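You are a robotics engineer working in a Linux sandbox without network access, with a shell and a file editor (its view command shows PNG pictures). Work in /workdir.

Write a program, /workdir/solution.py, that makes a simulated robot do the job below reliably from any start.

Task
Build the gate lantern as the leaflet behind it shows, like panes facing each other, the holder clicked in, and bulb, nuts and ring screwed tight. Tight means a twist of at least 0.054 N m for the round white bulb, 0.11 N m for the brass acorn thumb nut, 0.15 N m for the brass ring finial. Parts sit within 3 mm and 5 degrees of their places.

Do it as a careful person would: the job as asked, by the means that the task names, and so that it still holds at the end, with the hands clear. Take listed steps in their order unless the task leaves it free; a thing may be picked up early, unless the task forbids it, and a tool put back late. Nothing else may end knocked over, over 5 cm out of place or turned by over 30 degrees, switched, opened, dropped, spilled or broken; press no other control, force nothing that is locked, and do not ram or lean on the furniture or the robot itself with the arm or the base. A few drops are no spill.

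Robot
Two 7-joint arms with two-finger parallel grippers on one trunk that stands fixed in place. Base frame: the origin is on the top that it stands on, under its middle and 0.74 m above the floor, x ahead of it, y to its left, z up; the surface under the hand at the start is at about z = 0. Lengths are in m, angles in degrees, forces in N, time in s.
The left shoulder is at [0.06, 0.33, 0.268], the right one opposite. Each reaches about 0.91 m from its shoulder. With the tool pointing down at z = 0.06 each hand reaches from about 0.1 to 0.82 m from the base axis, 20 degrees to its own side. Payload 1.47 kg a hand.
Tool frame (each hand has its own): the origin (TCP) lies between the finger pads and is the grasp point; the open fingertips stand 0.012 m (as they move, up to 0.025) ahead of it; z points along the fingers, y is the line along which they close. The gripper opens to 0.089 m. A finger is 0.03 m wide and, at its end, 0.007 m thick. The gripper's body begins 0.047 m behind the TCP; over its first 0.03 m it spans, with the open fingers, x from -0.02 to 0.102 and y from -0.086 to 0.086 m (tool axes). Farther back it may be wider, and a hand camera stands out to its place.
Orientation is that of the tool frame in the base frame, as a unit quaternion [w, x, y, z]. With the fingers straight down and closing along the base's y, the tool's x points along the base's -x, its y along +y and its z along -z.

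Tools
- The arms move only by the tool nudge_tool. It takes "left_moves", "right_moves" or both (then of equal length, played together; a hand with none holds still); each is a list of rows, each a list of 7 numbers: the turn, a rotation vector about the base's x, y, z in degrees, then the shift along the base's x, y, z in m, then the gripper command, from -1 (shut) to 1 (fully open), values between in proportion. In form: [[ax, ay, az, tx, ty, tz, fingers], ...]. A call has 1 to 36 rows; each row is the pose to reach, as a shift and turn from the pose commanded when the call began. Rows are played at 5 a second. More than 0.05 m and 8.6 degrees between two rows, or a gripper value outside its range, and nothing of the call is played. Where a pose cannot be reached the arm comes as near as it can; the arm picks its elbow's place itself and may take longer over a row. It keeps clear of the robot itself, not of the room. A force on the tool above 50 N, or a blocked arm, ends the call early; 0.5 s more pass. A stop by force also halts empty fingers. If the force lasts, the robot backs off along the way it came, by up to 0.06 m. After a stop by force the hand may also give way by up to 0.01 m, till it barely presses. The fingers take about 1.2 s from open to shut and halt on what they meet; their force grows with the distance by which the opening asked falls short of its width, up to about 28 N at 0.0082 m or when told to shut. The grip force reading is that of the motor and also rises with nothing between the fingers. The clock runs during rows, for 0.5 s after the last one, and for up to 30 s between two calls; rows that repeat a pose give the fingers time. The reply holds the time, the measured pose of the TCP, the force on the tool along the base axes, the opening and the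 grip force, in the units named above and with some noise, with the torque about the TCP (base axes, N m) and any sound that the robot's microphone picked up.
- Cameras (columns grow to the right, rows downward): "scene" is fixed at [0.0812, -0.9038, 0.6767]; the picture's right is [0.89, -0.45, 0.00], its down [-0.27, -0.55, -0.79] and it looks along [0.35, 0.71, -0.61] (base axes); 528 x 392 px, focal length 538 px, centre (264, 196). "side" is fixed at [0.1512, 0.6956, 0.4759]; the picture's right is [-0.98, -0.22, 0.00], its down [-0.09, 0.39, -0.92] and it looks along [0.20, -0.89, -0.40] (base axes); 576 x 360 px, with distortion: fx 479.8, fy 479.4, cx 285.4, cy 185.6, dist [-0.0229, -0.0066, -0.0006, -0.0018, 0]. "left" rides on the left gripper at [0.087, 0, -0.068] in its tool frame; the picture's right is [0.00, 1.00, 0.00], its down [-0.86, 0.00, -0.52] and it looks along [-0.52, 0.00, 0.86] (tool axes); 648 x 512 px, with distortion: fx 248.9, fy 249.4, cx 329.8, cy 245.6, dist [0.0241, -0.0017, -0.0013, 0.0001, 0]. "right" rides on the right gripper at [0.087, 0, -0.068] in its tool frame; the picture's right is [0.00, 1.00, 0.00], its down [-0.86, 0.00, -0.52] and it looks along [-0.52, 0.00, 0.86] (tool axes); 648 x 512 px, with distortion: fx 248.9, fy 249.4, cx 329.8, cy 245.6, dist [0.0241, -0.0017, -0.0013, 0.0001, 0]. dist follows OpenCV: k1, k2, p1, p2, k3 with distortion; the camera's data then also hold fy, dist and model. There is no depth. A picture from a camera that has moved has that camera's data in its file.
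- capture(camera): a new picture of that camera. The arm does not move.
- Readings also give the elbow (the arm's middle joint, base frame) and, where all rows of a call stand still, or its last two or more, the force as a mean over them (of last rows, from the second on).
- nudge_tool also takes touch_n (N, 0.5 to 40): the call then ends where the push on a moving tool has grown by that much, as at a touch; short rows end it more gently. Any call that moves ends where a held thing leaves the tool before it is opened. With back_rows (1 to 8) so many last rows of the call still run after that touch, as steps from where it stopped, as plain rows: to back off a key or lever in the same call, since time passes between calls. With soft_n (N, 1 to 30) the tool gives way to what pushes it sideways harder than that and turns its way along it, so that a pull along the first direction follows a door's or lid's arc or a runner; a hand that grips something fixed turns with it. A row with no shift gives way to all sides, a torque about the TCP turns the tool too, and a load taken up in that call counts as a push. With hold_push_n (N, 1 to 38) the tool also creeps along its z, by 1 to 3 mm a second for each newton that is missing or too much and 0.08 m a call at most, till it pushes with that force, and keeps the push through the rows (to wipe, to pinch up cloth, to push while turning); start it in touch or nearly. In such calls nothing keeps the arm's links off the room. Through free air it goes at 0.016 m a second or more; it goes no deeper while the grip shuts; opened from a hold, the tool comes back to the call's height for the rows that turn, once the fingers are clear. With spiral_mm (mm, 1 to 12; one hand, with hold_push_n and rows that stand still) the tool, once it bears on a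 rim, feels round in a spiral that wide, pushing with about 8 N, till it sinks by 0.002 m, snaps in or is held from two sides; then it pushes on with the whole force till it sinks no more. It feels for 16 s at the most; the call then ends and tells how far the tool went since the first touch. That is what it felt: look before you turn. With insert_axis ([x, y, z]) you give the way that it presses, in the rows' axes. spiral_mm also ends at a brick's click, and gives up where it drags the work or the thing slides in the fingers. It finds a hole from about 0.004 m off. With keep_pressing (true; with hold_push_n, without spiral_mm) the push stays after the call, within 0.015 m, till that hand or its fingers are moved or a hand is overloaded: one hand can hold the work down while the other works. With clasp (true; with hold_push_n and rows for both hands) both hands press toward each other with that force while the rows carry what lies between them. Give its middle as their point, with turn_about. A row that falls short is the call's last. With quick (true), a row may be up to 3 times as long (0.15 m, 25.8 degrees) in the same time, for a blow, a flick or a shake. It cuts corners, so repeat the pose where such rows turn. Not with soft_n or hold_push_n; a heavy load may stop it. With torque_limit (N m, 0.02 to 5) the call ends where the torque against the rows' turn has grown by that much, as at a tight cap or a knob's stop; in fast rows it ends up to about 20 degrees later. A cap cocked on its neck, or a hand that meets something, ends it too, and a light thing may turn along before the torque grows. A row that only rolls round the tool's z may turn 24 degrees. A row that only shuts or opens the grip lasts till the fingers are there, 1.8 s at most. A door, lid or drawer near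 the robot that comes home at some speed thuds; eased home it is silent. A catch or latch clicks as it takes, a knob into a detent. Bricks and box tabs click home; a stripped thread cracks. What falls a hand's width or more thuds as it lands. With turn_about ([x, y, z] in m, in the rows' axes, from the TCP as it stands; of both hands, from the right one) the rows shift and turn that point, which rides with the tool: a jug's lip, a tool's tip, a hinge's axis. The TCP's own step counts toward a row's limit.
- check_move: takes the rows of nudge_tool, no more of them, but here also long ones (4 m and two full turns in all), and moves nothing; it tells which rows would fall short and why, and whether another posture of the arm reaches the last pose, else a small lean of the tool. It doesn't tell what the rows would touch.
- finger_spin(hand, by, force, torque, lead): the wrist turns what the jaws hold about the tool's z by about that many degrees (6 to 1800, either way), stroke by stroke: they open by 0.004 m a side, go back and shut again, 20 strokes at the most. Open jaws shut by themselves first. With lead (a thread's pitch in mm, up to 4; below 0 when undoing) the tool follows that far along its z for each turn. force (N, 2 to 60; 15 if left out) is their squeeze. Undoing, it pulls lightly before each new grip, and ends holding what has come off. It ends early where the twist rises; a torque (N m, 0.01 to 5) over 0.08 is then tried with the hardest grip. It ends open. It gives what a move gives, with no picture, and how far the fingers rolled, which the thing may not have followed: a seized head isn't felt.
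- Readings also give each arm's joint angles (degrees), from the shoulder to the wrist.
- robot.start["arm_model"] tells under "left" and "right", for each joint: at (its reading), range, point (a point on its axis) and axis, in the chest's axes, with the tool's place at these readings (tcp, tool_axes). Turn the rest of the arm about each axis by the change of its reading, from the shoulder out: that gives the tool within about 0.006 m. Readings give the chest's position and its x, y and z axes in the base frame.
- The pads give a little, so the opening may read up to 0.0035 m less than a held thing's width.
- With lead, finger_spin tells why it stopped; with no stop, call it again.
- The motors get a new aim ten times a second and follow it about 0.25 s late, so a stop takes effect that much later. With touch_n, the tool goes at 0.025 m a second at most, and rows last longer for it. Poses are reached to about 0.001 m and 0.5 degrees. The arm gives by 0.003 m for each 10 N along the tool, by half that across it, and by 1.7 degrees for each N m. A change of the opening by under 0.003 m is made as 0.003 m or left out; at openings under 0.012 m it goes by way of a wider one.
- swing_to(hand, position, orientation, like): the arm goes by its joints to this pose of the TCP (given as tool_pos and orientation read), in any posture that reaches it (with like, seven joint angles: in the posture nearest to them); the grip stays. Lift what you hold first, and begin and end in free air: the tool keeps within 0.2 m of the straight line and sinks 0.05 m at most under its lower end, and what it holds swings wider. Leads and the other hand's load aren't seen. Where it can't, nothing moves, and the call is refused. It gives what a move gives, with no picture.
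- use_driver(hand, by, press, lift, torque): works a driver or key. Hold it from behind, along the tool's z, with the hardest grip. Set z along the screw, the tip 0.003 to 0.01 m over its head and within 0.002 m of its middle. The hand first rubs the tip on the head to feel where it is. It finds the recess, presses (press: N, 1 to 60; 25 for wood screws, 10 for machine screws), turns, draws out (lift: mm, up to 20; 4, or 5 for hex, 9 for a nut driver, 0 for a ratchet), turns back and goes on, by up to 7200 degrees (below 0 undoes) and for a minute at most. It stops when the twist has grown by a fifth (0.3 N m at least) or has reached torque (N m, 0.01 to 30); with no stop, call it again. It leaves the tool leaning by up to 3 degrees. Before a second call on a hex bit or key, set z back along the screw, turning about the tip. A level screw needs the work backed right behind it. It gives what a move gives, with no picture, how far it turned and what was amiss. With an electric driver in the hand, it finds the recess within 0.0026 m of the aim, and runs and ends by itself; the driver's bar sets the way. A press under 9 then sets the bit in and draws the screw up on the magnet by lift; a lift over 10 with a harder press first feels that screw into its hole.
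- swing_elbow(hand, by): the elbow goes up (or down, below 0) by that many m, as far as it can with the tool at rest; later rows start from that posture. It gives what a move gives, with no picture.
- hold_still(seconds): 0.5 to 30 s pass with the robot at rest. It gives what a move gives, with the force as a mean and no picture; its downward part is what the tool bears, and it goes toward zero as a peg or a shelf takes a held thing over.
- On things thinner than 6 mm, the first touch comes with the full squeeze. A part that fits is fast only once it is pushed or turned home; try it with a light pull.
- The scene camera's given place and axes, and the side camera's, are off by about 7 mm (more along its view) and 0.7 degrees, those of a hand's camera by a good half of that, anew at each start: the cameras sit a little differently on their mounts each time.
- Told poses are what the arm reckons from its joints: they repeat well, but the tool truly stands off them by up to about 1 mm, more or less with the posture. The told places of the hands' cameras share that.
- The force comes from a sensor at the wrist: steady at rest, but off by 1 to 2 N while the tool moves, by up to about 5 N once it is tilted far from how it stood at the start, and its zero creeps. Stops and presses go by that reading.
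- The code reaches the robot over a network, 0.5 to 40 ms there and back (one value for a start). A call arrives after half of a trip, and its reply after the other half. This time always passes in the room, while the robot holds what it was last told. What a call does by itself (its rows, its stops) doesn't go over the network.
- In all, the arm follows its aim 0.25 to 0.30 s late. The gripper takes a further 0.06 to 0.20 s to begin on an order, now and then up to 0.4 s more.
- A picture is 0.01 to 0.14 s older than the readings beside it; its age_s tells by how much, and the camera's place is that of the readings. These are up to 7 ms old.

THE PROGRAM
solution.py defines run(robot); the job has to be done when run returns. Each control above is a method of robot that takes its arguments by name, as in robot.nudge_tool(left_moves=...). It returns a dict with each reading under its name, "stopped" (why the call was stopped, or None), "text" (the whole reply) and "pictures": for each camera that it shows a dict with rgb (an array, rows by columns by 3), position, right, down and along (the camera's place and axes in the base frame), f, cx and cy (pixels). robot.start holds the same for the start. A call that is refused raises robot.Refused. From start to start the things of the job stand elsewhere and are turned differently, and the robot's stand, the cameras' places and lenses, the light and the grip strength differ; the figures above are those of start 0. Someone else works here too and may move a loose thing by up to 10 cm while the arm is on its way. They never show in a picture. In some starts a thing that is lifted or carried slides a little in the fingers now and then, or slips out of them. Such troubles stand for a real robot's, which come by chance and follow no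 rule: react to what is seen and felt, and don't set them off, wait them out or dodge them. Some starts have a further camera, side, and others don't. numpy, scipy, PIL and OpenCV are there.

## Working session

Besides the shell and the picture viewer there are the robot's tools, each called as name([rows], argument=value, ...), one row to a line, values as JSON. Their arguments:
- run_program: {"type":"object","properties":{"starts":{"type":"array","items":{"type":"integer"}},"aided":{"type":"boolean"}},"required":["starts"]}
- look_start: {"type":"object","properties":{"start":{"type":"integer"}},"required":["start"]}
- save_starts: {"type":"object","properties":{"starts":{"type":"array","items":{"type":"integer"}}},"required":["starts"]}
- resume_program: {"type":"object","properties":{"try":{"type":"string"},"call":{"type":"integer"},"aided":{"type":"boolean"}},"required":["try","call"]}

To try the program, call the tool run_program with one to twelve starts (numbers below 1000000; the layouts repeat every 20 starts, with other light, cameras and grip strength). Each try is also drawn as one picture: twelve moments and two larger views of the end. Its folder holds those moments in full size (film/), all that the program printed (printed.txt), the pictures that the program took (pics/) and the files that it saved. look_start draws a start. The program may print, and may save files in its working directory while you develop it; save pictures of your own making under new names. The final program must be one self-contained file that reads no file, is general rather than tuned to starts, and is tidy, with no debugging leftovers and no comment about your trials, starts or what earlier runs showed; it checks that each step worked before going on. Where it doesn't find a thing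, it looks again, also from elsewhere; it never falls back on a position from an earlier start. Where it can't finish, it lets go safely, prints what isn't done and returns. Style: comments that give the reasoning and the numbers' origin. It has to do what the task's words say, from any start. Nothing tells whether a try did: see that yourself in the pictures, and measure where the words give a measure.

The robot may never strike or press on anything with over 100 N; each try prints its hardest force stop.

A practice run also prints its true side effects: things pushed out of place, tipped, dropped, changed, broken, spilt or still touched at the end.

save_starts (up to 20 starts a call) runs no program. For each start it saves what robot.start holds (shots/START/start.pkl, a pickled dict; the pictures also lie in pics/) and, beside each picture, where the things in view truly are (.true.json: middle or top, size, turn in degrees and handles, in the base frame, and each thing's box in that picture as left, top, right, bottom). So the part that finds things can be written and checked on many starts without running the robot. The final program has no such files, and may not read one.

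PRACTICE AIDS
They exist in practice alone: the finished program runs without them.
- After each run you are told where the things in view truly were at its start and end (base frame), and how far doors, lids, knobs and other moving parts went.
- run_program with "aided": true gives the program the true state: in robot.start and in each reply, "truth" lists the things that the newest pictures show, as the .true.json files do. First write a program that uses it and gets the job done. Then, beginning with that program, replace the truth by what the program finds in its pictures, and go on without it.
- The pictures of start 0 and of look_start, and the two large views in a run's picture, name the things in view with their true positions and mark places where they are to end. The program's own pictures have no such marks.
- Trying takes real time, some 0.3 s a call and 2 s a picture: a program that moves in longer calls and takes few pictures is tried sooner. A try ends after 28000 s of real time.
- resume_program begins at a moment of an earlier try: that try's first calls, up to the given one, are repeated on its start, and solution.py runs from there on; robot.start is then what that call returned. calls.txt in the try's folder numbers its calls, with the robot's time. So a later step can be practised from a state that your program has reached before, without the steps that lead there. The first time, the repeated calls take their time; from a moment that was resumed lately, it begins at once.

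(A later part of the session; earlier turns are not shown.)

```bash
cd /workdir && sed -n 290,560p src/70_builder.py; cat dev/harness.py dev/r3.py dev/r7.py dev/ed.py
```

```text
        return taker

    def withdraw(self, hand):
        hand.go(backed(hand.aim, 0.03), step=0.01)
        hand.go(backed(hand.aim, 0.07))
        self.park(hand)

    # ---- putting it in

    def facing_for(self, hand, seat):
        """The seat's pose, turned in one of the ways that come to the same, with room for the gripper.
        A thread begins with the wrist wound back as far as it goes."""
        load, points = hand.load, self.site.obstacles(self.site.lantern.T[:3, 3])
        options = []
        for yaw in range(0, 360, 5 if load.kind in THREADS else load.kind.period or 15):
            T = self.site.place(seat) @ pose(R=turn(Z, yaw))
            tool = self.site.lantern.T @ T @ inv(load.T)
            if load.kind in THREADS:
                options.append((-abs(hand.roll(tool) - STROKE), T))
            else:
                options.append((min(clearance(tool, load.grip, points), ROOMY) - 4 * MM * hand.strain(tool), T))
        print('  place score', round(max(o[0] for o in options) / MM, 1))
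        return max(options, key=lambda option: option[0])[1]

    def line_up(self, hand, seat):
        """Bring the part just over its guide; returns its place on the base and the tool's pose with it seated."""
        place = self.facing_for(hand, seat)
        clear = (25 if seat.kind in PANES else 12) * MM
        self.travel(hand, raised(self.site.lantern.T @ place @ inv(hand.load.T), seat.entry + clear))
        for _ in range(3):
            view = hand.look()
            self.sight_load(hand, view)
            self.sight_lantern(view, [hand.load.kind.mesh.at(view.tool @ hand.load.T)])
            goal = self.site.lantern.T @ place @ inv(hand.load.T)
            error = np.linalg.norm(goal[:2, 3] - hand.p[:2])
            hand.go(raised(goal, seat.entry + 5 * MM), step=0.01)
            if error < 1.5 * MM:
                break
        return place, goal

    def peck(self, hand, seat, goal):
        """Peck for the way onto the guide; returns the seated pose, shifted to the line that went in, or None.
        Sliding about under pressure would drag and twist the loose parts, so the hand lifts between tries.
        Each miss makes the places round it less likely, and the next try goes to the likeliest left."""
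        places = patch(4, 0.25)
        belief = (1 + ((places[:, :2] / (1.6 * MM, 1 * MM)) ** 2).sum(1)) ** -2
        axes = down(lean_and_facing(goal[:3, :3])[1])

        def catches(place):
            """The chance that a try at this place goes in, for each place where the guide may be."""
            return np.exp(-(((places - place)[:, :2] / seat.window) ** 2).sum(1) ** 2)

        for attempt in range(20):
            line = shifted(goal, axes @ max(places, key=lambda place: catches(place) @ belief))
            if attempt:
                hand.go(raised(hand.aim, 3 * MM), raised(line, hand.aim[2, 3] + 3 * MM - line[2, 3]))
            hand.feel((raised(line, seat.caught - 3 * MM), 1 * MM if seat.entry - seat.caught < 0.01 else 2.5 * MM), touch=3)
            here = axes.T @ (hand.p - goal[:3, 3]) * [1, 1, 0]
            print('  peck', (here[:2] / MM).round(1), 'short', round((hand.p[2] - goal[2, 3]) / MM, 1), 'entry', seat.entry / MM)
            if hand.p[2] - goal[2, 3] < seat.caught:
                return shifted(goal, axes @ here)
            if hand.p[2] - goal[2, 3] > seat.entry + 2.5 * MM:      # too early a touch: the part has slid in the fingers
                break
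            belief *= 1 - 0.85 * catches(here)
        return None

    def thread_on(self, hand, seat):
        """Get the part onto its guide and, unless it has a thread, down it; returns its place on the base and the
        tool's pose with it seated. A slide in the fingers can leave the hand 12 mm short; more is a jam."""
        for _ in range(3):
            place, goal = self.line_up(hand, seat)
            line = self.peck(hand, seat, goal)
            if line is not None and (seat.kind in THREADS or self.slide_home(hand, line) < 13 * MM):
                hand.load.on_guide = True
                return place, line
            hand.go(raised(hand.aim, max(goal[2, 3] + seat.entry - hand.p[2], 0) + 10 * MM), step=0.005)
        raise Trouble(f'the {seat.kind.name} finds no way in')

    def slide_home(self, hand, line):
        """Along the guide till the part stops, easing off sideways where it binds; returns how far short that is."""
        short = hand.p[2] - line[2, 3]
        for _ in range(4):
            legs = [(raised(line, 8 * MM), 5 * MM)] if short > 12 * MM else []
            hand.feel(*legs, (raised(line, -6 * MM), 1.5 * MM), touch=6)
            before, short = short, hand.p[2] - line[2, 3]
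            print('  short', round(short / MM, 1), hand.force, hand.moment, ((hand.p - line[:3, 3]) / MM).round(1))
            if short < 1.5 * MM or before - short < 0.7 * MM:
                break
            line = shifted(line, hand.force * [1, 1, 0] * 0.15 * MM)        # the arm gives 0.15 mm for each N
        return short

    def stroke(self, hand, foot, angle, step, sink=0.0, **limit):
        """Turn the part about its own axis and follow the thread down; returns how far, and what stopped it."""
        pitch, facing = THREADS[hand.load.kind].pitch, heading(hand.T[:3, 0])
        angles = np.arange(step, max(min(angle, hand.roll(hand.T) + STROKE), step) + 0.1, step)
        stop = hand.play([raised(foot @ pose(R=turn(Z, -a)) @ inv(foot) @ hand.aim, -sink * min(a / 60, 1) - pitch * a / 360)
                          for a in angles], **limit)
        turned = (facing - heading(hand.T[:3, 0]) + 20) % 360 - 20
        print('  stroke', round(turned), step, limit, round(((hand.T @ hand.load.T)[2, 3] - foot[2, 3]) / MM, 1), hand.force, hand.moment, bool(stop))
        return turned, stop

    def screw_down(self, hand, foot, counted):
        """Stroke by stroke till the twist rises. The hand stops 0.3 s late, so it goes slowly where the seat may be
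        near: in the last third of a turn if the turns were counted from the thread's start, else all the way."""
        thread = THREADS[hand.load.kind]
        height = (hand.T @ hand.load.T)[2, 3] - foot[2, 3]
        left = 360 * (thread.length if counted else height) / thread.pitch
        if counted or height > thread.length - 2 * MM:
            if hand.roll(hand.T) < 0:
                self.regrip(hand, raised(foot, height))
            # A growing push draws the part to the middle of its countersink, where the thread takes it.
            left -= self.stroke(hand, foot, 2 * STROKE, 8, sink=max(height - thread.length, 0 if counted else 1 * MM) + 1 * MM)[0]
        while left > -900:
            if hand.roll(hand.T) < 40 - STROKE or angle_between(hand.T[:3, 2], -Z) > 2.5:
                self.regrip(hand, raised(foot, max(left, 0) / 360 * thread.pitch))
            far = counted and left > 130
            turned, stop = self.stroke(hand, foot, left - 90 if far else 360, 16 if far else 6, torque_limit=thread.seated)
            left -= max(turned, 10)
            if stop and (left < 130 or not counted):
                print('  seated with', round(left), 'left')
                return
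        raise Trouble(f'the {hand.load.kind.name} does not come to its seat')

    def tighten(self, hand, foot):
        """A slow turn must meet a fifth more than the twist asked for. The stop at that twist pulls the part back a
        little, so a last turn follows that nothing stops."""
        thread = THREADS[hand.load.kind]
        for _ in range(4):
            if hand.roll(hand.T) < 60 + thread.last - STROKE:
                self.regrip(hand, foot)
            hand.wait(hand.T)
            stop = self.stroke(hand, foot, 60, thread.pace, torque_limit=1.2 * thread.tight)[1]
            self.stroke(hand, foot, thread.last, 2 * thread.pace)
            if stop:
                return
        raise Trouble(f'the {hand.load.kind.name} does not come tight')

    def regrip(self, hand, T):
        """Open, roll the wrist back on the axis of the part at T and take hold again. Rolls may be 24 degrees a row."""
        load, hand.load = hand.load, None
        load.grip = grip = load.grip.straight
        load.T = inv(grip.tool)
        tool = pose(T[:3, 3] + Z * grip.tool[2, 3], down(lean_and_facing(hand.T[:3, :3])[1]))
        back = STROKE - hand.roll(tool)
        back -= back % (load.kind.period or 1)
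        hand.command = (2 * RING.radius if load.kind is RING else grip.width) + 9 * MM
        rolls = [tool @ pose(R=turn(Z, -a)) for a in np.linspace(0, back, int(back / 23.5) + 2)]
        if hand.play([hand.aim] + hand.line(hand.aim, tool) + rolls[1:]):
            raise Trouble(f'the fingers met something by the {load.kind.name}')
        self.close_on(hand, load, slack=3 * MM)

    def let_go(self, hand):
        opening, hand.load = hand.load.grip.opening, None
        hand.fingers(opening)
        hand.go(raised(hand.aim, 0.03), step=0.01)

    def confirm(self, hand, seat, place):
        """See that the part is in its place, and add it to the lantern's model as it sits there."""
        kind, lantern = seat.kind, self.site.lantern
        hand.command = max(hand.command, 0.05)
        if kind in PANES:       # as it was held, the camera sees it edge on
            hand.go(raised(hand.aim, 0.02), raised(hand.aim, 0.02) @ pose(R=turn(Z, np.copysign(64, hand.roll(hand.aim)))))
        else:
            hand.fingers(hand.command)
        view = hand.look()
        self.sight_lantern(view, [kind.mesh.at(lantern.T @ place)])
        T, heights = lantern.T @ place, np.outer(np.arange(0, 9) * MM, Z)
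        T = shifted(T, heights[likeness(kind.mesh, T, [view], heights, [lantern.mesh]).argmax()])
        T = fit(kind.mesh, T, [view], T, (1, 1, 0.7, 0.2, 0.2, 2 if kind.period else 0.01), [lantern.mesh], reaches=(3, 2, 1.5, 1.5))
        thing = Thing(kind, T, likeness(kind.mesh, T, [view], blockers=[lantern.mesh])[0])
        print('  CONFIRM', kind.name, ((inv(lantern.T) @ T - seat.T)[:3, 3] / MM).round(1), round(apart(inv(lantern.T) @ T, place), 1), round(thing.merit, 2))
        if thing.merit < LIKE or self.site.height_over(seat, thing) > HOME:
            raise Trouble(f'the {kind.name} is not seen in its place')
        self.site.fill(seat, inv(lantern.T) @ T)

    def fit_part(self, seat):
        site, kind = self.site, seat.kind
        thing = site.part_for(seat)
        height = site.height_over(seat, thing)      # after trouble it may be on its guide already
        if kind not in THREADS and height < HOME:
            site.loose.remove(thing)
            return site.fill(seat, inv(site.lantern.T) @ thing.T)
        half_on = kind in THREADS and height < seat.caught
        if half_on:
            hand = self.take_hold(thing)
            hand.load.on_guide = True
            foot = raised(thing.T, -height)
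            place, line = inv(site.lantern.T) @ foot, foot @ inv(hand.load.T)
        else:
            hand = self.fetch(thing)
            place, line = self.thread_on(hand, seat)
        if kind in THREADS:
            foot = pose((line @ hand.load.T)[:3, 3])
            self.screw_down(hand, foot, counted=not half_on)
            self.tighten(hand, foot)
        if kind is HOLDER and not hand.press(line):
            raise Trouble('the lamp holder does not click')
        place = place @ pose(R=turn(Z, heading(hand.T[:3, 0]) - heading(line[:3, 0])))
        self.let_go(hand)
        self.confirm(hand, seat, place)

    # ---- when something goes wrong

    def put_back(self, hand):
        """Where it came from; but what stood on a peg, or came from the other hand, is stood on the board."""
        load, home = hand.load, hand.load.home
        hand.go(raised(hand.aim, 0.02), step=0.005)
        if home is None or load.kind in (POST, DISC) and load.stood:
            home = self.open_place(hand, pose(hand.p, turn(Z, heading((down(0) @ load.T[:3, :3])[:, 0]))) if home is None else home)
        self.set_down(hand, home)

    def clear_hands(self):
        """Empty hands back off first: one may be round the part that the other holds."""
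        for hand in sorted(self.hands, key=lambda hand: hand.load is not None):
            hand.aim = hand.T
            if hand.load and hand.load.on_guide:
                self.let_go(hand)
            elif hand.load:
                self.put_back(hand)
            elif hand.p[2] < 0.29:
                hand.fingers(min(max(hand.command, hand.opening + 8 * MM, 14 * MM), WIDEST))
                hand.play(hand.line(hand.aim, backed(hand.aim, 0.03), 0.01))
            self.park(hand)

    def look_again(self):
        site = self.site
        views = [view for hand in self.hands for view in self.overview(hand)]
        site.find_lantern(Survey(views))
        hand = min(self.hands, key=lambda hand: hand.strain(pose(site.lantern.T[:3, 3], down(0))))
        close = self.look_round(hand, site.lantern)
        site.lantern.T = refine(site.lantern, close, 3).T
        site.take_stock(Survey(views + close), site.on_guide(close), upset=True)

    def persist(self, step, *arguments):
        """Try a step; after trouble, clear the hands, see how things stand now, and try again."""
        for attempt in range(7):
            try:
                if attempt:
                    self.clear_hands()
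                    if self.site:
                        self.look_again()
                return step(*arguments)
            except Trouble as trouble:
                print(f'Trouble: {trouble}.')
        raise Trouble('seven attempts at one step failed')


def run(robot):
    builder = Builder(robot)
    try:
        builder.persist(builder.get_bearings)
        for seat in SEATS:
            builder.persist(builder.fit_part, seat)
        print('The lantern is built.')
    except Trouble as trouble:
        done = builder.site.filled if builder.site else ()
        print(f'Giving up, as {trouble}. Not fitted:', ', '.join(seat.kind.name for seat in SEATS if seat not in done))
    try:
        builder.clear_hands()
    except Trouble as trouble:
        print(f'The hands could not be cleared: {trouble}.')
import pickle, os, time, traceback, sys
class Proxy:
    def __init__(s,robot,n=0): s.r=robot; s.start=robot.start; s.Refused=robot.Refused; s.n=n; s.verbose=True
    def __getattr__(s,name):
        if name.startswith('__'): raise AttributeError(name)
        def f(**kw):
            s.n+=1
            rep=getattr(s.r,name)(**kw)
            if name=='capture': print(f'   [{s.n}] capture {kw["camera"]}'); return rep
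            if name=='check_move': print(f'   [{s.n}] check',rep['text'][:300].replace('\n',' ')); return rep
            h=kw.get('hand') or ('left' if 'left_moves' in kw else 'right')
            opts={k:v for k,v in kw.items() if not k.endswith('moves') and k!='hand'}
            rows=kw.get(h+'_moves'); known=('time','left_','right_','chest')
            extra=' '.join(l for l in rep['text'].split('\n') if l.strip() and not l.startswith(known) and 'joints allow' not in l)
            extra=extra.replace("the force on the tool changed by as much as was asked; the commanded pose now lies on the row's line, as far along as the tool got",'TOUCH').replace(' (left hand)','').replace(' (right hand)','')
            print(f'   [{s.n}] t={rep["time"]:.1f} {name[:5]} {h[0]} {len(rows) if rows else ""} {opts or ""} p={(np.array(rep[h+"_tool_pos"])*1000).round(1).tolist()} F={rep[h+"_wrist_force"]} Mz={rep[h+"_moment"][2]} w={rep[h+"_opening"]*1000:.1f}/{rep[h+"_grasp_force"]} j={np.round(rep[h+"_joint angles"]).astype(int).tolist()} ez={rep[h+"_elbow"][2]:.2f} {extra[:400]}')
            if 'truth' in rep and BUILDER: watch(BUILDER[0],rep,h)
            return rep
        return f
BUILDER=[]; LAST={}
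KEY={'lamp holder':'holder','reflector':'reflector','bulb':'white bulb','post':'post','amber pane':'amber','opal pane':'opal','top frame':'frame','nut':'nut','roof':'roof','rain disc':'disc','ring finial':'finial'}
def watch(b,rep,h):
    hand=[x for x in b.hands if x.name==h][0]; L=hand.load
    if 'DROP' in LAST and LAST['DROP'][0]>0:
        LAST['DROP'][0]-=1; tr=[t for t in rep['truth'] if KEY[LAST['DROP'][1]] in t['name']]
        if LAST['DROP'][0]%6==0: print('    FELL',[(t['centre'],t['yaw'],t['tilt']) for t in tr])
    if not L: LAST.pop(h,None); return
    w,x,y,z=rep[h+'_orientation']; T=pose(rep[h+'_tool_pos']+hand.bias,Rotation.from_quat([x,y,z,w]).as_matrix())
    tr=[t for t in rep['truth'] if KEY[L.kind.name] in t['name']]
    if 'left the tool' in rep['text']: LAST['DROP']=[19,L.kind.name]; print('Trouble-DROP',L.kind.name,'tool',T[:3,3].round(3),'foot z',round((T@L.T)[2,3],3))
    if not tr: return
    mid=apply(T@L.T,L.kind.middle); t=min(tr,key=lambda t:np.linalg.norm(t['centre']-mid))
    if np.linalg.norm(t['centre']-mid)>0.03: return
    off=apply(inv(T),t['centre'])/MM; tilt=t['tilt']-angle_between((T@L.T)[:3,2],Z)
    if h in LAST and LAST[h][0] is L and (abs(off-LAST[h][1])>(4.5,4.5,2)).any() and not L.on_guide+(L.kind in THREADS)==2: print('Trouble-SLIDE',L.kind.name,(off-LAST[h][1]).round(1),'tilt',t['tilt'],'foot z',round((T@L.T)[2,3],3))
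    LAST[h]=(L,off)
KINDS={k.name:k for k in list(globals().values()) if isinstance(k,Kind)}
def save_state(b,robot,tag):
    s=b.site
    st=dict(v=2,n=robot.n,hands=[dict(mount=h.mount,wood=h.wood,bias=h.bias,aim=h.aim,command=h.command,load=h.load and (h.load.kind.name,h.load.grip.__dict__,h.load.T,h.load.home)) for h in b.hands],
      site=dict(board=s.board,half=s.half,fixtures=s.fixtures.astype(np.float32),plugs=np.packbits(s.plugs),shape=s.plugs.shape,T=s.lantern.T,loose=[(t.kind.name,t.T) for t in s.loose],filled=[(SEATS.index(q),T) for q,T in s.filled.items()]))
    pickle.dump(st,open(f'state_{tag}.pkl','wb')); print(f'STATE {tag} at call {robot.n}')
def load_state(b,st):
    for h,d in zip(b.hands,st['hands']):
        h.mount,h.wood,h.bias,h.aim,h.command=d['mount'],d['wood'],d['bias'],d['aim'],d['command']; h.read(h.robot.start)
        if d['load']:
            g=Grip(np.eye(4),0.01); g.__dict__.update(d['load'][1]); g.straight=g; h.load=Load(KINDS[d['load'][0]],g,(d['load']+(None,))[3]); h.load.T=d['load'][2]
    d=st['site']; s=b.site=Site.__new__(Site); s.board,s.half,s.fixtures=d['board'],d['half'],d['fixtures']
    s.plugs=np.unpackbits(d['plugs'])[:d['shape'][0]*d['shape'][1]].reshape(d['shape'])>0; s.grid=Survey([]).grid
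    s.lantern=Thing(BASE,d['T']); s.filled={}; s.loose=[Thing(KINDS[k],T) for k,T in d['loose']]
    Q=np.eye(4) if 'v' in st else pose(R=turn(Z,90))
    for t in s.loose: t.T=t.T@Q if t.kind in PANES else t.T
    for i,T in d['filled']: s.fill(SEATS[i],T@Q if SEATS[i].kind in PANES else T)
_look=Hand.look
def look(self):
    aim,p=self.aim,self.p; v=_look(self)
    if 0: print('      cam-aim',((v.tool-aim)[:3,3]*1000).round(2),rotvec(v.tool[:3,:3]@aim[:3,:3].T).round(2),'bias',(self.bias*1000).round(2))
    LOOKS.append(dict(n=self.robot.n,hand=self.name,mount=self.mount,opening=self.opening,wood=self.wood,load=self.load and (self.load.kind.name,self.load.T)))
    pickle.dump(LOOKS,open('looks.pkl','wb'))
    return v
Hand.look=look; LOOKS=[]
def begin(robot):
    robot=Proxy(robot,STATE['n'] if STATE else 0); b=Builder(robot); BUILDER.append(b)
    if STATE: load_state(b,STATE)
    return robot,b

def instrument(b,robot):
    _fit,_fetch=b.fit_part,b.fetch
    def fit_part(seat):
        i=SEATS.index(seat); save_state(b,robot,f'{i}_{robot.n}'); print('== SEAT',i,seat.kind.name); return _fit(seat)
    b.fit_part=fit_part
_run=run
_print=print; _LOG=open('log.txt','w',buffering=1)
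def print(*a,**k):
    _print(*a,**k,file=_LOG)
    if a and isinstance(a[0],str) and a[0].startswith(('Trouble','GIVE','The ','Giving')): _print(*a,**k)
def run(robot):
    robot,b=begin(robot); instrument(b,robot)
    try:
        if not STATE: b.persist(b.get_bearings)
        for seat in SEATS:
            if seat not in b.site.filled: b.persist(b.fit_part,seat)
        print('The lantern is built.')
    except Trouble as t: print('GIVE UP',t)
    b.clear_hands()
def run(robot):
    STATE['n']=481
    robot,b=begin(robot); hand=b.hands[0]; hand.aim=hand.T; hand.command=0
    def show(rep):
        print('The at',(hand.p*1000).round(1),hand.force,hand.moment,[(t['name'][:9],t['centre'],t['yaw'],t['tilt']) for t in rep['truth'] if ('nut' in t['name'] and np.linalg.norm(np.array(t['centre'][:2])-hand.p[:2])<0.03) or 'frame' in t['name']])
    show(robot.start)
    g=[g for g in fitting_grips(NUT,(0,-8,8))]
    lean=angle_between(hand.T[:3,2],-Z); print('The lean',lean,hand.T[:3,0])
    foot=pose([0.30435-0.0005*0,-0.1074,0.131])
    LT=inv(hand.T)@raised(foot,0.0076)
    hand.load=Load(NUT,Grip(inv(LT),0.017),None)
    aim=hand.aim
    P=[raised(foot@pose(R=turn(Z,-a))@inv(foot)@aim,-0.0038*min(a/60,1)-0.0008*a/360) for a in np.arange(8,281,8)]
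    for k in range(0,35,35):
        hand.play(P[k:k+35]); show(hand.reply)
def sub(f,a,b,n=1):
    f='/workdir/src/'+F[f]; s=open(f).read(); assert s.count(a)>=1,(f,a); open(f,'w').write(s.replace(a,b) if n==0 else s.replace(a,b,n))
def between(f,a,b,new):
    f='/workdir/src/'+F[f]; s=open(f).read(); i=s.index(a); j=s.index(b,i) if b else len(s); open(f,'w').write(s[:i]+new+s[j:])
import os
F={int(n[:2]):n for n in os.listdir('/workdir/src')}
```

```bash
cd /workdir && cat dev/j1.py && python dev/j1.py 'runs/037_*' | cut -c1-220 && ls runs | tail -30 && head -30 runs/037_start54/log.txt | cut -c1-220
```

```text
import re,glob,sys,numpy as np
for f in sorted(glob.glob(sys.argv[1]+'/log.txt')):
    rows={'l':[], 'r':[]}
    for l in open(f):
        m=re.search(r'\[(\d+)\] t=\S+ (\w+) ([lr]) .*p=(\[.*?\]) F.* j=(\[.*?\]) ez=(\S+)',l)
        if m: rows[m[3]].append([int(m[1]),*eval(m[4]),*eval(m[5]),float(m[6])])
    out=f.split('/')[-2]
    for h,r in rows.items():
        r=np.array(r); j=r[:,4:11]
        out+=f' | {h} j1 {j[:,0].min():.0f}..{j[:,0].max():.0f} j2 {j[:,1].min():.0f}..{j[:,1].max():.0f} j3 {j[:,2].min():.0f}..{j[:,2].max():.0f} j5 {j[:,4].min():.0f}..{j[:,4].max():.0f} ez {r[:,11].min():.2f} n(j2>0)={int((j[:,1]>0).sum())}'
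    print(out)
037_start49 | l j1 -33..58 j2 -60..39 j3 -39..80 j5 -44..46 ez 0.45 n(j2>0)=111 | r j1 -56..52 j2 -68..-3 j3 -38..78 j5 -30..61 ez 0.40 n(j2>0)=0
037_start50 | l j1 -51..-50 j2 104..110 j3 154..155 j5 -79..-75 ez 0.21 n(j2>0)=26 | r j1 -9..23 j2 -42..-41 j3 -15..-12 j5 -10..-8 ez 0.52 n(j2>0)=0
037_start54 | l j1 -40..48 j2 -61..11 j3 -33..56 j5 -25..62 ez 0.45 n(j2>0)=24 | r j1 -153..64 j2 -60..58 j3 -31..170 j5 -48..67 ez 0.41 n(j2>0)=124
037_start55 | l j1 -27..61 j2 -63..-3 j3 -38..39 j5 -32..9 ez 0.45 n(j2>0)=0 | r j1 -40..32 j2 -56..-3 j3 -20..73 j5 -14..54 ez 0.45 n(j2>0)=0
037_start56 | l j1 -175..51 j2 -66..74 j3 -42..166 j5 -50..78 ez 0.39 n(j2>0)=135 | r j1 -54..105 j2 -58..10 j3 -110..94 j5 -48..71 ez 0.45 n(j2>0)=35
037_start60 | l j1 -171..77 j2 -59..76 j3 -40..154 j5 -53..63 ez 0.38 n(j2>0)=198 | r j1 -54..66 j2 -61..18 j3 -61..58 j5 -55..70 ez 0.45 n(j2>0)=7
037_start63 | l j1 -175..55 j2 -61..80 j3 -40..168 j5 -52..36 ez 0.36 n(j2>0)=172 | r j1 -24..79 j2 -61..-3 j3 -50..35 j5 -36..16 ez 0.45 n(j2>0)=0
037_start66 | l j1 -173..44 j2 -56..75 j3 -37..154 j5 -64..66 ez 0.38 n(j2>0)=97 | r j1 -49..83 j2 -58..22 j3 -99..83 j5 -36..77 ez 0.47 n(j2>0)=8
037_start67 | l j1 -54..50 j2 -63..21 j3 -28..102 j5 -26..86 ez 0.44 n(j2>0)=31 | r j1 -174..85 j2 -63..61 j3 -50..167 j5 -35..69 ez 0.40 n(j2>0)=135
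037_start72 | l j1 -79..60 j2 -69..48 j3 -42..136 j5 -47..74 ez 0.41 n(j2>0)=137 | r j1 -42..74 j2 -66..9 j3 -36..63 j5 -34..71 ez 0.43 n(j2>0)=5
032_start45
032_start48
032_start52
032_start53
032_start57
032_start58
032_start59
033_start45
034_start34
034_start35
034_start43
034_start46
035_start34
035_start35
035_start47
036_start34
036_start35
036_start47
037_start49
037_start50
037_start54
037_start55
037_start56
037_start60
037_start63
037_start66
037_start67
037_start72
038_start63
039_start63
   [1] t=3.0 nudge l 12  p=[354.0, 440.8, 324.1] F=[0.1, 0.1, 0.4] Mz=0.0 w=88.9/0.0 j=[-20, -32, 0, 130, 0, 82, 66] ez=0.54 
   [2] t=5.7 nudge l 11  p=[300.7, 469.8, 299.8] F=[0.2, -0.1, 0.0] Mz=0.01 w=88.9/0.1 j=[-2, -43, -20, 139, -13, 82, -15] ez=0.52 
   [3] t=8.7 nudge r 12  p=[429.2, -200.1, 297.6] F=[0.1, -0.2, 0.2] Mz=0.0 w=88.9/0.0 j=[17, -17, 2, 123, 1, 74, -67] ez=0.56 
   [4] t=11.4 nudge r 11  p=[399.4, -400.1, 260.0] F=[0.2, 0.2, 0.3] Mz=0.0 w=88.9/0.2 j=[-7, -25, -4, 136, -2, 69, -10] ez=0.56 
   [5] capture right
   [6] t=14.4 nudge r 12  p=[301.2, -280.0, 260.5] F=[0.0, -0.3, -0.1] Mz=0.01 w=88.9/0.0 j=[20, -48, -6, 150, -5, 78, -73] ez=0.50 
   [7] capture right
   [8] t=17.4 nudge r 12  p=[400.2, -219.3, 259.4] F=[0.0, -0.2, 0.1] Mz=0.0 w=88.9/0.0 j=[2, -24, 14, 134, 6, 69, 13] ez=0.56 
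   [9] capture right
   [10] t=20.3 nudge r 12  p=[451.1, -120.4, 260.4] F=[0.2, -0.3, 0.3] Mz=0.0 w=88.9/0.1 j=[15, -6, 12, 118, 1, 68, -63] ez=0.56 
   [11] capture right
   [12] t=23.3 nudge r 12  p=[399.9, -19.1, 260.0] F=[-0.3, -0.4, 0.2] Mz=0.0 w=88.9/0.1 j=[18, -3, 24, 115, 1, 68, 42] ez=0.56 
   [13] capture right
   [14] t=26.1 nudge r 11  p=[300.6, -470.8, 300.1] F=[-0.2, -0.2, -0.2] Mz=0.0 w=88.9/0.1 j=[-1, -43, -20, 139, -14, 83, -15] ez=0.52 
   [15] t=27.3 nudge l 3  p=[399.8, 399.3, 259.5] F=[0.3, 0.1, 0.2] Mz=0.01 w=88.9/0.2 j=[4, -26, -14, 136, -6, 70, -6] ez=0.55 
   [16] capture left
   [17] t=30.2 nudge l 12  p=[299.7, 279.8, 261.2] F=[-0.1, 0.3, 0.3] Mz=0.0 w=88.9/0.1 j=[30, -50, -14, 150, -11, 79, -67] ez=0.50 
   [18] capture left
   [19] t=33.2 nudge l 12  p=[399.2, 219.4, 260.5] F=[0.2, 0.2, -0.1] Mz=0.0 w=88.9/0.2 j=[12, -23, 5, 134, 2, 69, 16] ez=0.56 
   [20] capture left
   [21] t=36.2 nudge l 12  p=[449.6, 118.9, 260.8] F=[-0.4, 0.0, 0.3] Mz=0.0 w=88.9/0.2 j=[26, -6, 2, 118, 0, 68, -62] ez=0.57 
   [22] capture left
   [23] t=39.1 nudge l 12  p=[398.2, 19.4, 261.2] F=[0.2, 0.2, 0.0] Mz=0.0 w=88.9/0.1 j=[28, -3, 14, 115, 0, 68, 43] ez=0.56 
   [24] capture left
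   [25] t=44.8 nudge l 12  p=[373.5, 31.9, 223.3] F=[0.1, -0.1, 0.2] Mz=0.0 w=88.9/0.1 j=[32, -7, 12, 125, 1, 62, -51] ez=0.56 
   [26] t=47.6 nudge l 11  p=[351.5, 43.3, 189.7] F=[-0.3, 0.0, 0.3] Mz=0.0 w=88.9/0.0 j=[37, -9, 7, 134, 1, 55, -136] ez=0.57 
   [27] capture left
   [28] t=50.5 nudge l 12  p=[350.3, 42.8, 189.3] F=[-0.1, 0.0, 0.1] Mz=0.0 w=88.9/0.0 j=[30, -9, 14, 133, 2, 56, -46] ez=0.56 
   [29] capture left
   [30] t=53.5 nudge l 12  p=[350.3, 42.4, 189.7] F=[-0.1, 0.0, 0.2] Mz=0.0 w=88.9/0.2 j=[22, -10, 21, 133, 4, 56, 42] ez=0.57 
```

```bash
cd /workdir && cat dev/lib.py dev/g3.py dev/m1.py dev/c1.py dev/build.py; ls dev; df -h /workdir | tail -1; du -sh runs
```

```text
import glob,pickle,json
import numpy as np, cv2
def load(upto='99'):
    ns={}
    src=''.join(open(f).read() for f in sorted(glob.glob('/workdir/src/*.py')) if f.split('/')[-1][:2]<=upto)
    exec(compile(src,'/workdir/solution.py','exec'),ns); return ns
def overlay(view,items,scale=4,crop=None,pad=12,size=None):
    """items: list of meshes (world)"""
    pts=[]
    for m in items:
        P=view.outline(m,[o for o in items if o is not m],spacing=1.5)[0]
        pts.append(view.project(P))
    allp=np.concatenate(pts)
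    h,w=view.smooth.shape[:2]
    if crop is None:
        if len(allp)==0: crop=(0,0,w,h)
        else: crop=(max(0,int(allp[:,0].min())-pad),max(0,int(allp[:,1].min())-pad),min(w,int(allp[:,0].max())+pad),min(h,int(allp[:,1].max())+pad))
    x0,y0,x1,y1=crop
    if size: scale=size/max(x1-x0,y1-y0)
    im=np.clip(255*(view.smooth[y0:y1,x0:x1,::-1]/255)**0.75,0,255).astype(np.uint8)
    im=cv2.resize(im,None,fx=scale,fy=scale,interpolation=cv2.INTER_CUBIC)
    for uv in allp:
        u,v=(uv-[x0,y0]+0.5)*scale-0.5
        cv2.circle(im,(int(round(u*16)),int(round(v*16))),12,(0,0,255) ,-1,cv2.LINE_AA,4)
    if size:
        out=np.zeros((size,size,3),np.uint8); out[:im.shape[0],:im.shape[1]]=im[:size,:size]; im=out
    return im
def grid(ims,cols):
    h=max(i.shape[0] for i in ims); w=max(i.shape[1] for i in ims)
    rows=(len(ims)+cols-1)//cols
    out=np.zeros((rows*h,cols*w,3),np.uint8)
    for k,i in enumerate(ims): out[k//cols*h:k//cols*h+i.shape[0],k%cols*w:k%cols*w+i.shape[1]]=i
    return out
def run_views(ns,run,most=None,only=None):
    """call number -> View for a run folder"""
    import os
    L=pickle.load(open(f'/workdir/runs/{run}/looks.pkl','rb'))
    fs=sorted((f for f in glob.glob(f'/workdir/runs/{run}/pics/*.json') if not os.path.basename(f).startswith('000') and 'true' not in f and ('left' in f or 'right' in f)),key=lambda f:int(os.path.basename(f).split('_')[0]))
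    fs=fs[-len(L):] if len(fs)>len(L) else fs
    out={}; final={l['hand']:l for l in L}
    for l,f in list(zip(L,fs))[:most]:
        if only and l['n'] not in only: continue
        pic=json.load(open(f)); pic['rgb']=cv2.imread(f[:-5]+'.png')[...,::-1]
        v=ns['View'](pic,final[l['hand']]['mount'],l['opening']); v.wood=final[l['hand']]['wood']; v.load=l['load']; v.hand=l['hand']; v.raw=pic['rgb']; out[l['n']]=v
    return out
def crop(v,P,half=0.04,size=400,gamma=0.7):
    c=v.project(P); r=half*249/max((np.linalg.inv(v.T)@np.r_[P,1])[2],0.04)
    A=np.float32([[size/(2*r),0,-(c[0]-r)*size/(2*r)],[0,size/(2*r),-(c[1]-r)*size/(2*r)]])
    im=cv2.warpAffine(np.ascontiguousarray(v.raw),A,(size,size),flags=cv2.INTER_CUBIC)
    return (255*(im[...,::-1]/255)**gamma).astype(np.uint8).copy(),A
def crop_over(v,P,meshes=(),half=0.04,size=400,held=False,blockers=()):
    im,A=crop(v,P,half,size)
    for m in meshes:
        for uv in v.project(v.outline(m,[o for o in meshes if o is not m]+list(blockers),held,spacing=1.5)[0]):
            u,w=A@np.r_[uv,1]; cv2.circle(im,(int(round(u*16)),int(round(w*16))),12,(0,0,255),-1,cv2.LINE_AA,4)
    return im
from lib import *
import sys,time
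ns=load(); exec(open('harness.py').read().replace("open('log.txt','w',buffering=1)","sys.stdout"),ns); globals().update(ns)
class R:
    start=pickle.load(open('/workdir/shots/0/start.pkl','rb')); Refused=KeyError
def builder(f):
    b=Builder(R); load_state(b,pickle.load(open(f,'rb'))); return b
if __name__=='__main__':
  for g in fitting_grips(NUT,(0,24,-24)):
    P=apply(g.tool,[[15*MM,0,fingertip(g.width)],[-15*MM,0,fingertip(g.width)]]); print((P/MM).round(1).tolist(),g.straight is g)
    if g.tool[2,0]<0 and g.straight is not g: break
  for f,kinds in (('029_start27/state_2_*',[BULB,POST,AMBER,NUT]),('029_start37/state_0_38*',[NUT,POST,AMBER,DISC,ROOF]),('029_start28/state_0_38*',[NUT,POST,AMBER])):
    b=builder(sorted(glob.glob('/workdir/runs/'+f))[0]); print(f)
    for t in b.site.loose:
        if t.kind in kinds:
            t0=time.time(); sys.stdout.write(f'{t.kind.name[:5]} {(t.middle*1000).round()} '); h,g=b.choose(t)
            if g.makeshift:
                h.load=Load(t.kind,g,t.T); b.site.loose.remove(t); print(b.open_place(h,t.T)[:3,3],time.time()-t0)
from lib import *
import sys,time,resource
rss=lambda s: print(s,resource.getrusage(resource.RUSAGE_SELF).ru_maxrss//1024,'MB',round(time.process_time(),1),'s')
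rss('import')
ns=load(); globals().update(ns); rss('load')
V=run_views(ns,sys.argv[1],18); views=list(V.values()); rss('views')
base=Survey(views[:5]+views[9:14]).find(BASE)[0]; rss('base')
calibrate(views[5:9],base); rss('calib')
base=refine(base,views[5:9],10)
s=Survey(views); site=Site(s,base.T); rss('site')
site.take_stock(s); rss('stock')
site.note_carriers(s) if 'survey' in site.note_carriers.__code__.co_varnames else site.note_carriers(); rss('carriers')
for t in site.loose: print(t.kind.name[:5],(t.T[:3,3]*1000).round(1),end='; ')
"""collect tints of materials over runs"""
from lib import *
ns=load(); globals().update({k:v for k,v in ns.items() if not k.startswith('__') and k not in('grid','load')})
KINDS={k.name:k for k in list(ns.values()) if isinstance(k,ns['Kind'])}
out=[]
for f in sorted(glob.glob('/workdir/runs/029_*')+glob.glob('/workdir/runs/03[027]_*')):
    st=sorted(glob.glob(f+'/state_0_*.pkl'),key=lambda s:int(s.split('_')[-1][:-4]))
    if not st: continue
    st=pickle.load(open(st[0],'rb')); run=f.split('/')[-1]
    V=run_views(ns,run,18); Q=np.eye(4) if 'v' in st else pose(R=turn(Z,90))
    things=[Thing(KINDS[k],T@Q if KINDS[k] in PANES else T) for k,T in st['site']['loose']]+[Thing(BASE,st['site']['T'])]
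    for v in V.values():
        for t in things:
            if np.linalg.norm(v.eye-t.middle)>0.33: continue
            P=apply(t.T,t.kind.spots); P=P[v.sees(P)]
            for o in things:
                if o is not t and len(P) and np.linalg.norm(o.middle-t.middle)<0.15: P=P[~v.hidden(P,o.mesh)]
            if len(P):
                top=apply(inv(t.T),P)[:,2]>t.kind.height-2*MM
                out.append((run,v.hand,t.kind.name,t.upright,sample(v.smooth,v.project(P)),v.wood,top))
        P=np.array([[0.14,y,0] for y in (-0.2,-0.1,0.1,0.2)]); P=P[v.sees(P)]
        if len(P): out.append((run,v.hand,'mat',True,sample(v.smooth,v.project(P)),v.wood,np.zeros(len(P),bool)))
pickle.dump(out,open('tints.pkl','wb'))
"""build.py [dev_run.py [state.pkl]]"""
import glob,sys,base64,zlib
src=''.join(open(f).read() for f in sorted(glob.glob('/workdir/src/*.py')))
if len(sys.argv)>1:
    src+='\n\n'+open('/workdir/dev/harness.py').read()
    if len(sys.argv)>2: src+='\nimport base64,zlib\nSTATE=pickle.loads(zlib.decompress(base64.b64decode(%r)))\n'%base64.b64encode(zlib.compress(open(sys.argv[2],'rb').read()))
    else: src+='\nSTATE=None\n'
    src+=open(sys.argv[1]).read()
open('/workdir/solution.py','w').write(src)
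compile(src,'solution.py','exec')
ba.py
base.py
build.py
c1.py
c2.py
cal0.pkl
cal1.pkl
dims.py
e1.py
e2.py
e3.py
e4.py
e5.py
e6.py
ed.py
ex0.pkl
ex1.pkl
f1.py
f2.py
f3.py
f4.py
f5.py
g1.py
g2.py
g3.py
harness.py
j1.py
lib.py
m1.py
m2.py
models.py
mouths.pkl
mouths2.pkl
o1.txt
o2.txt
q1.py
q2.py
q3.py
q4.py
q5.py
q6.py
q7.py
r1.py
r2.py
r3.py
r4.py
r5.py
r6.py
r7.py
r_survey.py
rings.pkl
s1.py
show.py
src_027
sv
t1.py
t10.py
t11.py
t12.py
t13.py
t14.py
t15.py
t16.py
t17.py
t18.py
t19.py
t2.py
t20.py
t21.py
t22.py
t3.py
t4.py
t5.py
t6.py
t7.py
t8.py
t9.py
tints.pkl
/dev/vda        252G  5.6G   76G   7% /
3.5G	runs
```

```bash
cd /workdir && cat dev/s1.py dev/show.py && python dev/s1.py nut 'runs/03[027]_*' | cut -c1-200 | head -120
```

```text
import re,glob,sys
kind=sys.argv[1]
for f in sorted(sum((glob.glob(p+'/log.txt') for p in sys.argv[2:]),[])):
    txt=open(f).read().split('== SEAT')
    for t in txt[1:]:
        if kind not in t.split('\n')[0]: continue
        g=re.findall(r'grip (\w).*\] (\[.*?\]) \[',t); lean=round(float(__import__('numpy').degrees(__import__('numpy').arccos(min(1,-float(g[-1][1].strip('[]').split()[2])))))) if g else None
        p=re.findall(r'peck \[(.*?)\] short (\S+)',t)
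        s=re.findall(r'stroke (\S+) (\S+) \{.*?\} (\S+) \[(.*?)\]',t)
        c=re.findall(r'CONFIRM .*?(\[.*?\])',t); left=re.findall(r'seated with (\S+)',t)
        print(f.split('/')[-2][-11:],g[-1][0] if g else '',lean,[(a.split(),b) for a,b in p][:4].__repr__().replace("'",''),'| 1st',s[0][2] if s else None,s[0][3].split()[2] if s else None,left,c)
import sys,re
pat=sys.argv[2] if len(sys.argv)>2 else '.'
import os
f=f'/workdir/runs/{sys.argv[1]}/log.txt'
for l in open(f if os.path.exists(f) else f.replace('log.txt','printed.txt')):
    if not re.search(pat,l): continue
    l=re.sub(r"\('(\w{4})', ([0-9.]+), (-?[0-9.]+), (\d+), ([0-9.]+)\)",r'\1:\2/\3/\4',l.rstrip()).replace('acor:0.14/74.0/0, ','').replace("'torque_limit'",'TL')
    print(l[:int(sys.argv[3]) if len(sys.argv)>3 else 170])
030_start21 r 24 [([-3., -0.], 4.7)] | 1st 2.2 1.3 ['-18'] ['[-0.  -0.4  1. ]']
030_start21 r 16 [([-2.7, 0.2], 6.7)] | 1st 2.3 -1.7 ['-71'] ['[ 0.4 -0.2  0.9]']
030_start21 r 24 [([-3.7, 0.5], 7.9), ([-3.3, -0.4], 8.0), ([-3.4, 0.], 7.8)] | 1st 3.6 2.4 [] []
030_start21 r 8 [([-1., 0.7], 7.4)] | 1st 2.9 3.3 ['-70'] ['[ 0.8 -0.4  0.8]']
030_start21  None [] | 1st None None [] []
030_start21  None [] | 1st None None [] []
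030_start21 l 0 [] | 1st None None [] []
030_start21  None [] | 1st None None [] []
030_start21  None [] | 1st None None [] []
030_start21  None [] | 1st None None [] []
030_start21 l 0 [] | 1st None None [] []
030_start22 r 16 [([-2.1, -0.1], 5.7)] | 1st 2.9 -0.5 ['2'] ['[-0.2 -0.7  0. ]']
030_start22 r 24 [([-3.6, 0.4], 7.2)] | 1st 3.3 1.7 [] []
030_start22 r 24 [([-3.5, 0.5], 7.5)] | 1st 4.7 3.8 [] []
030_start22 r 24 [([-3.1, 0.1], 8.0), ([-3.5, 0.2], 8.2), ([-3.6, 0.3], 8.2), ([-3.1, -0.5], 7.4)] | 1st 2.5 -2.1 ['-65'] ['[ 0.7 -0.4  1.8]']
030_start22  None [] | 1st None None [] []
030_start22  None [] | 1st None None [] []
030_start22  None [] | 1st None None [] []
030_start22  None [] | 1st None None [] []
030_start22  None [] | 1st None None [] []
030_start22  None [] | 1st None None [] []
030_start22  None [] | 1st None None [] []
030_start23 r 8 [([-1., 0.1], 4.7)] | 1st 3.8 -0.2 ['6'] ['[0.3 0.6 1.7]']
030_start23 r 8 [([-0.8, 0.4], 6.3)] | 1st 4.1 -0.8 ['-45'] ['[ 0.6 -0.1  1.7]']
030_start23 r 8 [([-0.5, 0.1], 5.6)] | 1st 4.6 2.9 ['9'] ['[-0.4  0.   0.1]']
030_start23 r 8 [([-0.7, -0.1], 5.3)] | 1st 4.1 4.4 ['-3'] ['[-0.3  0.2  0.9]']
030_start27 r 8 [([-1.6, -0.1], 8.2), ([-0.2, 0.1], 5.6)] | 1st 4.6 3. ['0'] ['[-0.  -0.1  1. ]']
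030_start27 r 0 [([0.3, -0.4], 4.9)] | 1st 3.9 0.4 ['2'] ['[ 0.1 -0.2  1. ]']
030_start27 r 0 [([-0.5, -0.2], 5.1)] | 1st 3.4 1.3 ['1'] ['[0.1 0.2 0.8]']
030_start27 r 0 [] | 1st None None [] []
030_start27 r 0 [] | 1st None None [] []
030_start27 r 0 [] | 1st None None [] []
030_start27 r 0 [] | 1st None None [] []
030_start27 r 0 [([-0.2, 0.1], 5.3)] | 1st 4.8 2.4 ['-3'] ['[-0.1  0.3  0.9]']
030_start28 r 16 [([-1.9, -0.], 4.1)] | 1st 2.8 -1.1 ['6'] ['[0.2 0.  1.9]']
030_start28 r 0 [([-0.5, 0.1], 5.2)] | 1st 4.6 2.1 ['-1'] ['[-0.2 -0.2  1.1]']
030_start28 r 16 [([-2.5, -0.5], 7.1)] | 1st 3.2 -1.2 [] []
030_start29 r 0 [([-0.6, 0.1], 5.4)] | 1st 3.7 2.5 ['-11'] ['[-0.   0.3  0.9]']
030_start29 r 8 [([-1.7, 0.2], 6.0)] | 1st 2.9 3.5 ['-20'] ['[ 0.3 -0.3  0.9]']
030_start29 r 8 [([-1.6, -0.2], 7.0)] | 1st 4.5 2.7 ['-31'] ['[-0.2 -0.2  0.1]']
030_start29 r 8 [([-1.2, 0.4], 4.7)] | 1st 3.9 -0.1 ['-1'] ['[-0.3 -0.3  0.1]']
030_start36 r 8 [([-1.7, -0.3], 9.5), ([-0.7, -0.1], 8.6), ([-0.2, -0.2], 6.5)] | 1st 5.5 4.6 ['-2'] ['[-0.2  0.   0. ]']
030_start36 r 8 [([-1.7, -0.4], 4.5)] | 1st 3.9 3.1 ['4'] ['[0.2 0.  0.9]']
030_start36 r 0 [([-0.7, 0.4], 4.0)] | 1st 3.4 2.5 ['1'] ['[0.1 0.1 0.8]']
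030_start36 r 8 [([-1.2, 0.6], 10.4), ([-1.1, -0.1], 10.4), ([-1.1, 0.], 10.1), ([-1.1, 0.3], 10.2)] | 1st 5.8 3.4 ['-2'] ['[-0.3 -0.1  0.1]']
030_start37 r 24 [([-3.7, 0.1], 7.9)] | 1st 2.8 -0.5 ['-39'] ['[ 0.7 -0.4  1.7]']
030_start37 r 24 [] | 1st None None [] []
030_start37 r 24 [([-3., -0.3], 8.0), ([-3.6, 0.], 8.1), ([-3., 0.1], 7.9)] | 1st 2.8 0.2 ['-63'] ['[ 0.7 -0.   1.7]']
030_start37 r 8 [([-1.1, 0.1], 5.0)] | 1st 4.0 0.8 ['10'] ['[ 0.1 -0.1  0.8]']
030_start37  None [] | 1st None None [] []
030_start37  None [] | 1st None None [] []
030_start37  None [] | 1st None None [] []
030_start37  None [] | 1st None None [] []
030_start37  None [] | 1st None None [] []
030_start37  None [] | 1st None None [] []
030_start37  None [] | 1st None None [] []
032_start41 r 24 [([0.4, 0.5], 5.4)] | 1st 4.5 2.6 ['3'] ['[-0. -0.  1.]']
032_start41 r 16 [([-0.8, -1.], 8.5), ([-0.1, 0.4], 8.5), ([1., -0.], 8.7), ([-1.8, 0.4], 6.9)] | 1st 3.3 -0.8 ['-94'] ['[0.2 0.  0.9]']
032_start41 r 24 [([-0.4, 0.5], 6.9)] | 1st 3.6 0. ['-53'] ['[0.2 0.1 0.9]']
032_start41 r 8 [([-0.3, -0.3], 4.8)] | 1st 4.6 -3.2 ['-54'] ['[-0.2  0.2  0.9]']
032_start42 r 16 [([-0.3, -0.], 6.9)] | 1st 4.3 1.2 ['-28'] ['[ 0.3 -0.3  0.9]']
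032_start42 r 24 [([-0.4, 0.1], 4.6)] | 1st 3.7 3.5 ['7'] ['[ 0.5 -0.5  0.8]']
032_start42 r 24 [] | 1st None None [] []
032_start42 r 8 [([-0.6, 0.3], 7.1)] | 1st 4.2 4. ['-31'] ['[-0.1 -0.4  0.1]']
032_start42 r 24 [([-1.1, 0.2], 6.5)] | 1st 3.3 0.6 ['-48'] ['[-0.3 -0.4  0.1]']
032_start44 r 8 [([0., -0.], 5.7)] | 1st 4.8 4.3 ['6'] ['[ 0.1 -0.2  1. ]']
032_start44 r 16 [([-0.1, 0.4], 8.1), ([0.5, -0.5], 6.8)] | 1st 4.5 2.6 ['-31'] ['[ 0.3 -0.5  1. ]']
032_start44 r 8 [([-0.2, -0.5], 5.6)] | 1st 4.7 2.7 ['10'] ['[ 0.  -0.5  0. ]']
032_start44 r 0 [([-0.4, -0.], 8.1), ([0.3, -0.3], 5.6)] | 1st 5.0 4.6 ['-6'] ['[ 0.2 -0.3  1. ]']
032_start45 r 16 [([-0.3, 0.4], 6.8)] | 1st 3.8 2.6 ['-22'] ['[-0.2  0.2  0.9]']
032_start45 r 24 [([-0.9, 0.4], 6.1)] | 1st 4.2 -0.2 ['-23'] ['[ 0.2 -0.1  1. ]']
032_start45 r 24 [([-0.8, 0.5], 7.6)] | 1st 4.1 2.2 ['-39'] ['[ 0.1 -0.1  0.9]']
032_start45 r 24 [([-0.6, 0.5], 7.3)] | 1st 3.2 -1.3 ['-53'] ['[0.  0.1 0.9]']
032_start48 r 16 [([-0.8, 0.4], 5.5)] | 1st 3.6 2.4 ['-7'] ['[-0.   0.1  1. ]']
032_start48 r 0 [([-0.6, -0.], 5.4)] | 1st 4.6 2.6 ['4'] ['[-0.   0.2  0.9]']
032_start48 r 0 [([-0.4, 0.1], 5.2)] | 1st 4.4 2.7 ['13'] ['[-0.1 -0.3  0. ]']
032_start48 r 16 [([-0.5, -0.2], 4.9)] | 1st 4.1 1.5 ['5'] ['[-0.   0.1  0.9]']
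032_start52 r 24 [([-0.4, 0.6], 6.8)] | 1st 4.5 2.7 ['-19'] ['[-0.3  0.5  0.9]']
032_start52 r 24 [([0.2, 0.1], 5.0)] | 1st 4.1 1.8 ['5'] ['[-0.3 -0.2  0.1]']
032_start52 r 16 [([-0.8, 0.1], 4.8)] | 1st 4.0 0.1 ['10'] ['[-0.   0.   0.9]']
032_start52 r 16 [([-0.7, 0.1], 4.3)] | 1st 3.6 -0.4 ['3'] ['[-0.2  0.2  0.9]']
032_start53 r 8 [([-0.6, 0.3], 4.9)] | 1st 4.2 2.7 ['1'] ['[ 0.3 -0.1  1.7]']
032_start53 r 8 [([-0.6, 0.3], 6.8)] | 1st 3.2 3.5 ['-9'] ['[-0.1 -0.3  0.1]']
032_start53 r 0 [([-0.3, 0.2], 6.0)] | 1st 5.1 6.2 ['9'] ['[ 0.3 -0.3  0.8]']
032_start53 r 8 [([0.1, 0.3], 5.0)] | 1st 3.9 3.7 ['-2'] ['[0.1 0.  0.9]']
032_start57 r 24 [([0.5, 0.], 8.0), ([-0.9, -0.], 8.9), ([1.2, -0.2], 8.0), ([-0.4, 0.7], 8.8)] | 1st 4.7 2.5 ['-29'] ['[0.5 0.1 2.7]']
032_start57 l 0 [] | 1st 0.7 -0.2 ['335'] ['[ 0.7 -0.9 -0.3]']
032_start57 r 24 [] | 1st None None [] []
032_start57 r 24 [([0.1, 0.4], 7.3)] | 1st 4.0 2.2 ['-36'] ['[ 0.3 -0.6  1. ]']
032_start57 r 8 [([0., 0.1], 7.9)] | 1st 4.6 2.5 ['-8'] ['[ 0.3 -0.5  0.9]']
032_start57 r 0 [([-0.8, 0.3], 7.6)] | 1st 3.6 -0.3 ['-68'] ['[ 0.2 -0.3  1. ]']
032_start58 r 8 [([-0.3, 0.2], 7.5)] | 1st 4.6 2.5 ['-25'] ['[ 0. -0.  1.]']
032_start58 r 8 [] | 1st None None [] []
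032_start58 r 0 [([-0.9, -0.1], 5.6)] | 1st 3.2 1.8 ['-48'] ['[-0.5  0.   0.1]']
032_start58 r 0 [([-0.5, -0.3], 4.6)] | 1st 4.1 3.4 ['3'] ['[-0.1 -0.2  1. ]']
032_start58 r 0 [] | 1st None None [] []
032_start58 r 0 [] | 1st None None [] []
032_start58 r 0 [] | 1st None None [] []
032_start58 r 0 [] | 1st None None [] []
032_start58 r 8 [] | 1st None None [] []
032_start58 r 8 [] | 1st None None [] []
032_start58 r 0 [] | 1st None None [] []
032_start59 r 0 [([-0.2, -0.3], 4.5)] | 1st 4.0 2.6 ['9'] ['[ 0.1 -0.   1. ]']
032_start59 r 8 [([-0.3, -0.4], 5.1)] | 1st 3.6 2.1 ['7'] ['[-0.  -0.5  0.1]']
032_start59 r 8 [([-0.2, -0.1], 6.8)] | 1st 3.8 0.5 ['-43'] ['[ 0.3 -0.1  0.9]']
032_start59 r 8 [([-0.8, -0.2], 5.6)] | 1st 3.7 0. ['-18'] ['[ 0.2 -0.5  0.1]']
037_start54 r 8 [([-0.1, 0.7], 7.0)] | 1st 3.7 1.7 ['-47'] ['[-0.1  0.3  0.9]']
037_start54 r 0 [([0.4, -0.1], 6.3)] | 1st 5.2 4.6 ['6'] ['[-0.   0.2  0.9]']
037_start54 r 0 [([-0., 0.2], 8.6), ([0.5, -0.4], 8.4), ([-1.2, 0.2], 9.5), ([0.9, 0.2], 7.8)] | 1st 5.6 3.2 ['-22'] ['[-0.2 -0.2  0.1]']
037_start54 r 0 [([-0.9, 0.2], 4.4)] | 1st 3.4 1.5 ['0'] ['[-0.   0.4  0.8]']
037_start56 r 8 [([-0.1, -0.9], 8.3), ([0.9, 0.], 5.4)] | 1st 4.8 3.7 ['2'] ['[0.3 0.3 1.8]']
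037_start56 r 0 [([-0.4, 0.2], 7.5)] | 1st 4.3 2.2 ['-21'] ['[ 0.1 -0.3  1.1]']
037_start56 r 8 [([0.2, 0.1], 4.7)] | 1st 3.5 -0.2 ['10'] ['[-0.  -0.1  0.9]']
037_start56 r 8 [([-0.3, 0.4], 6.4)] | 1st 3.5 2.6 ['-2'] ['[-0.   0.2  1.8]']
037_start60 r 8 [([-0.5, -0.8], 4.3)] | 1st 3.5 3.5 ['10'] ['[ 0.1 -0.5  0.9]']
037_start60 r 16 [([-0.6, -0.6], 4.8)] | 1st 4.4 -1.3 ['-69'] ['[ 0.6 -0.8  1.8]']
037_start60 r 8 [([-0.5, 0.3], 4.5)] | 1st 3.8 3.5 ['14'] ['[ 0.2 -0.8  0. ]']
037_start60 r 0 [([-0.6, -0.5], 4.9)] | 1st 4.1 3.5 ['5'] ['[ 0.4 -0.8  1. ]']
037_start63 r 8 [([-0.7, -0.1], 6.3)] | 1st 3.6 -0.7 ['-37'] ['[ 0.2 -0.1  0.9]']
037_start63 r 8 [([-0.2, -0.3], 4.8)] | 1st 3.8 3.2 ['4'] ['[ 0.8 -0.3  1.6]']
```

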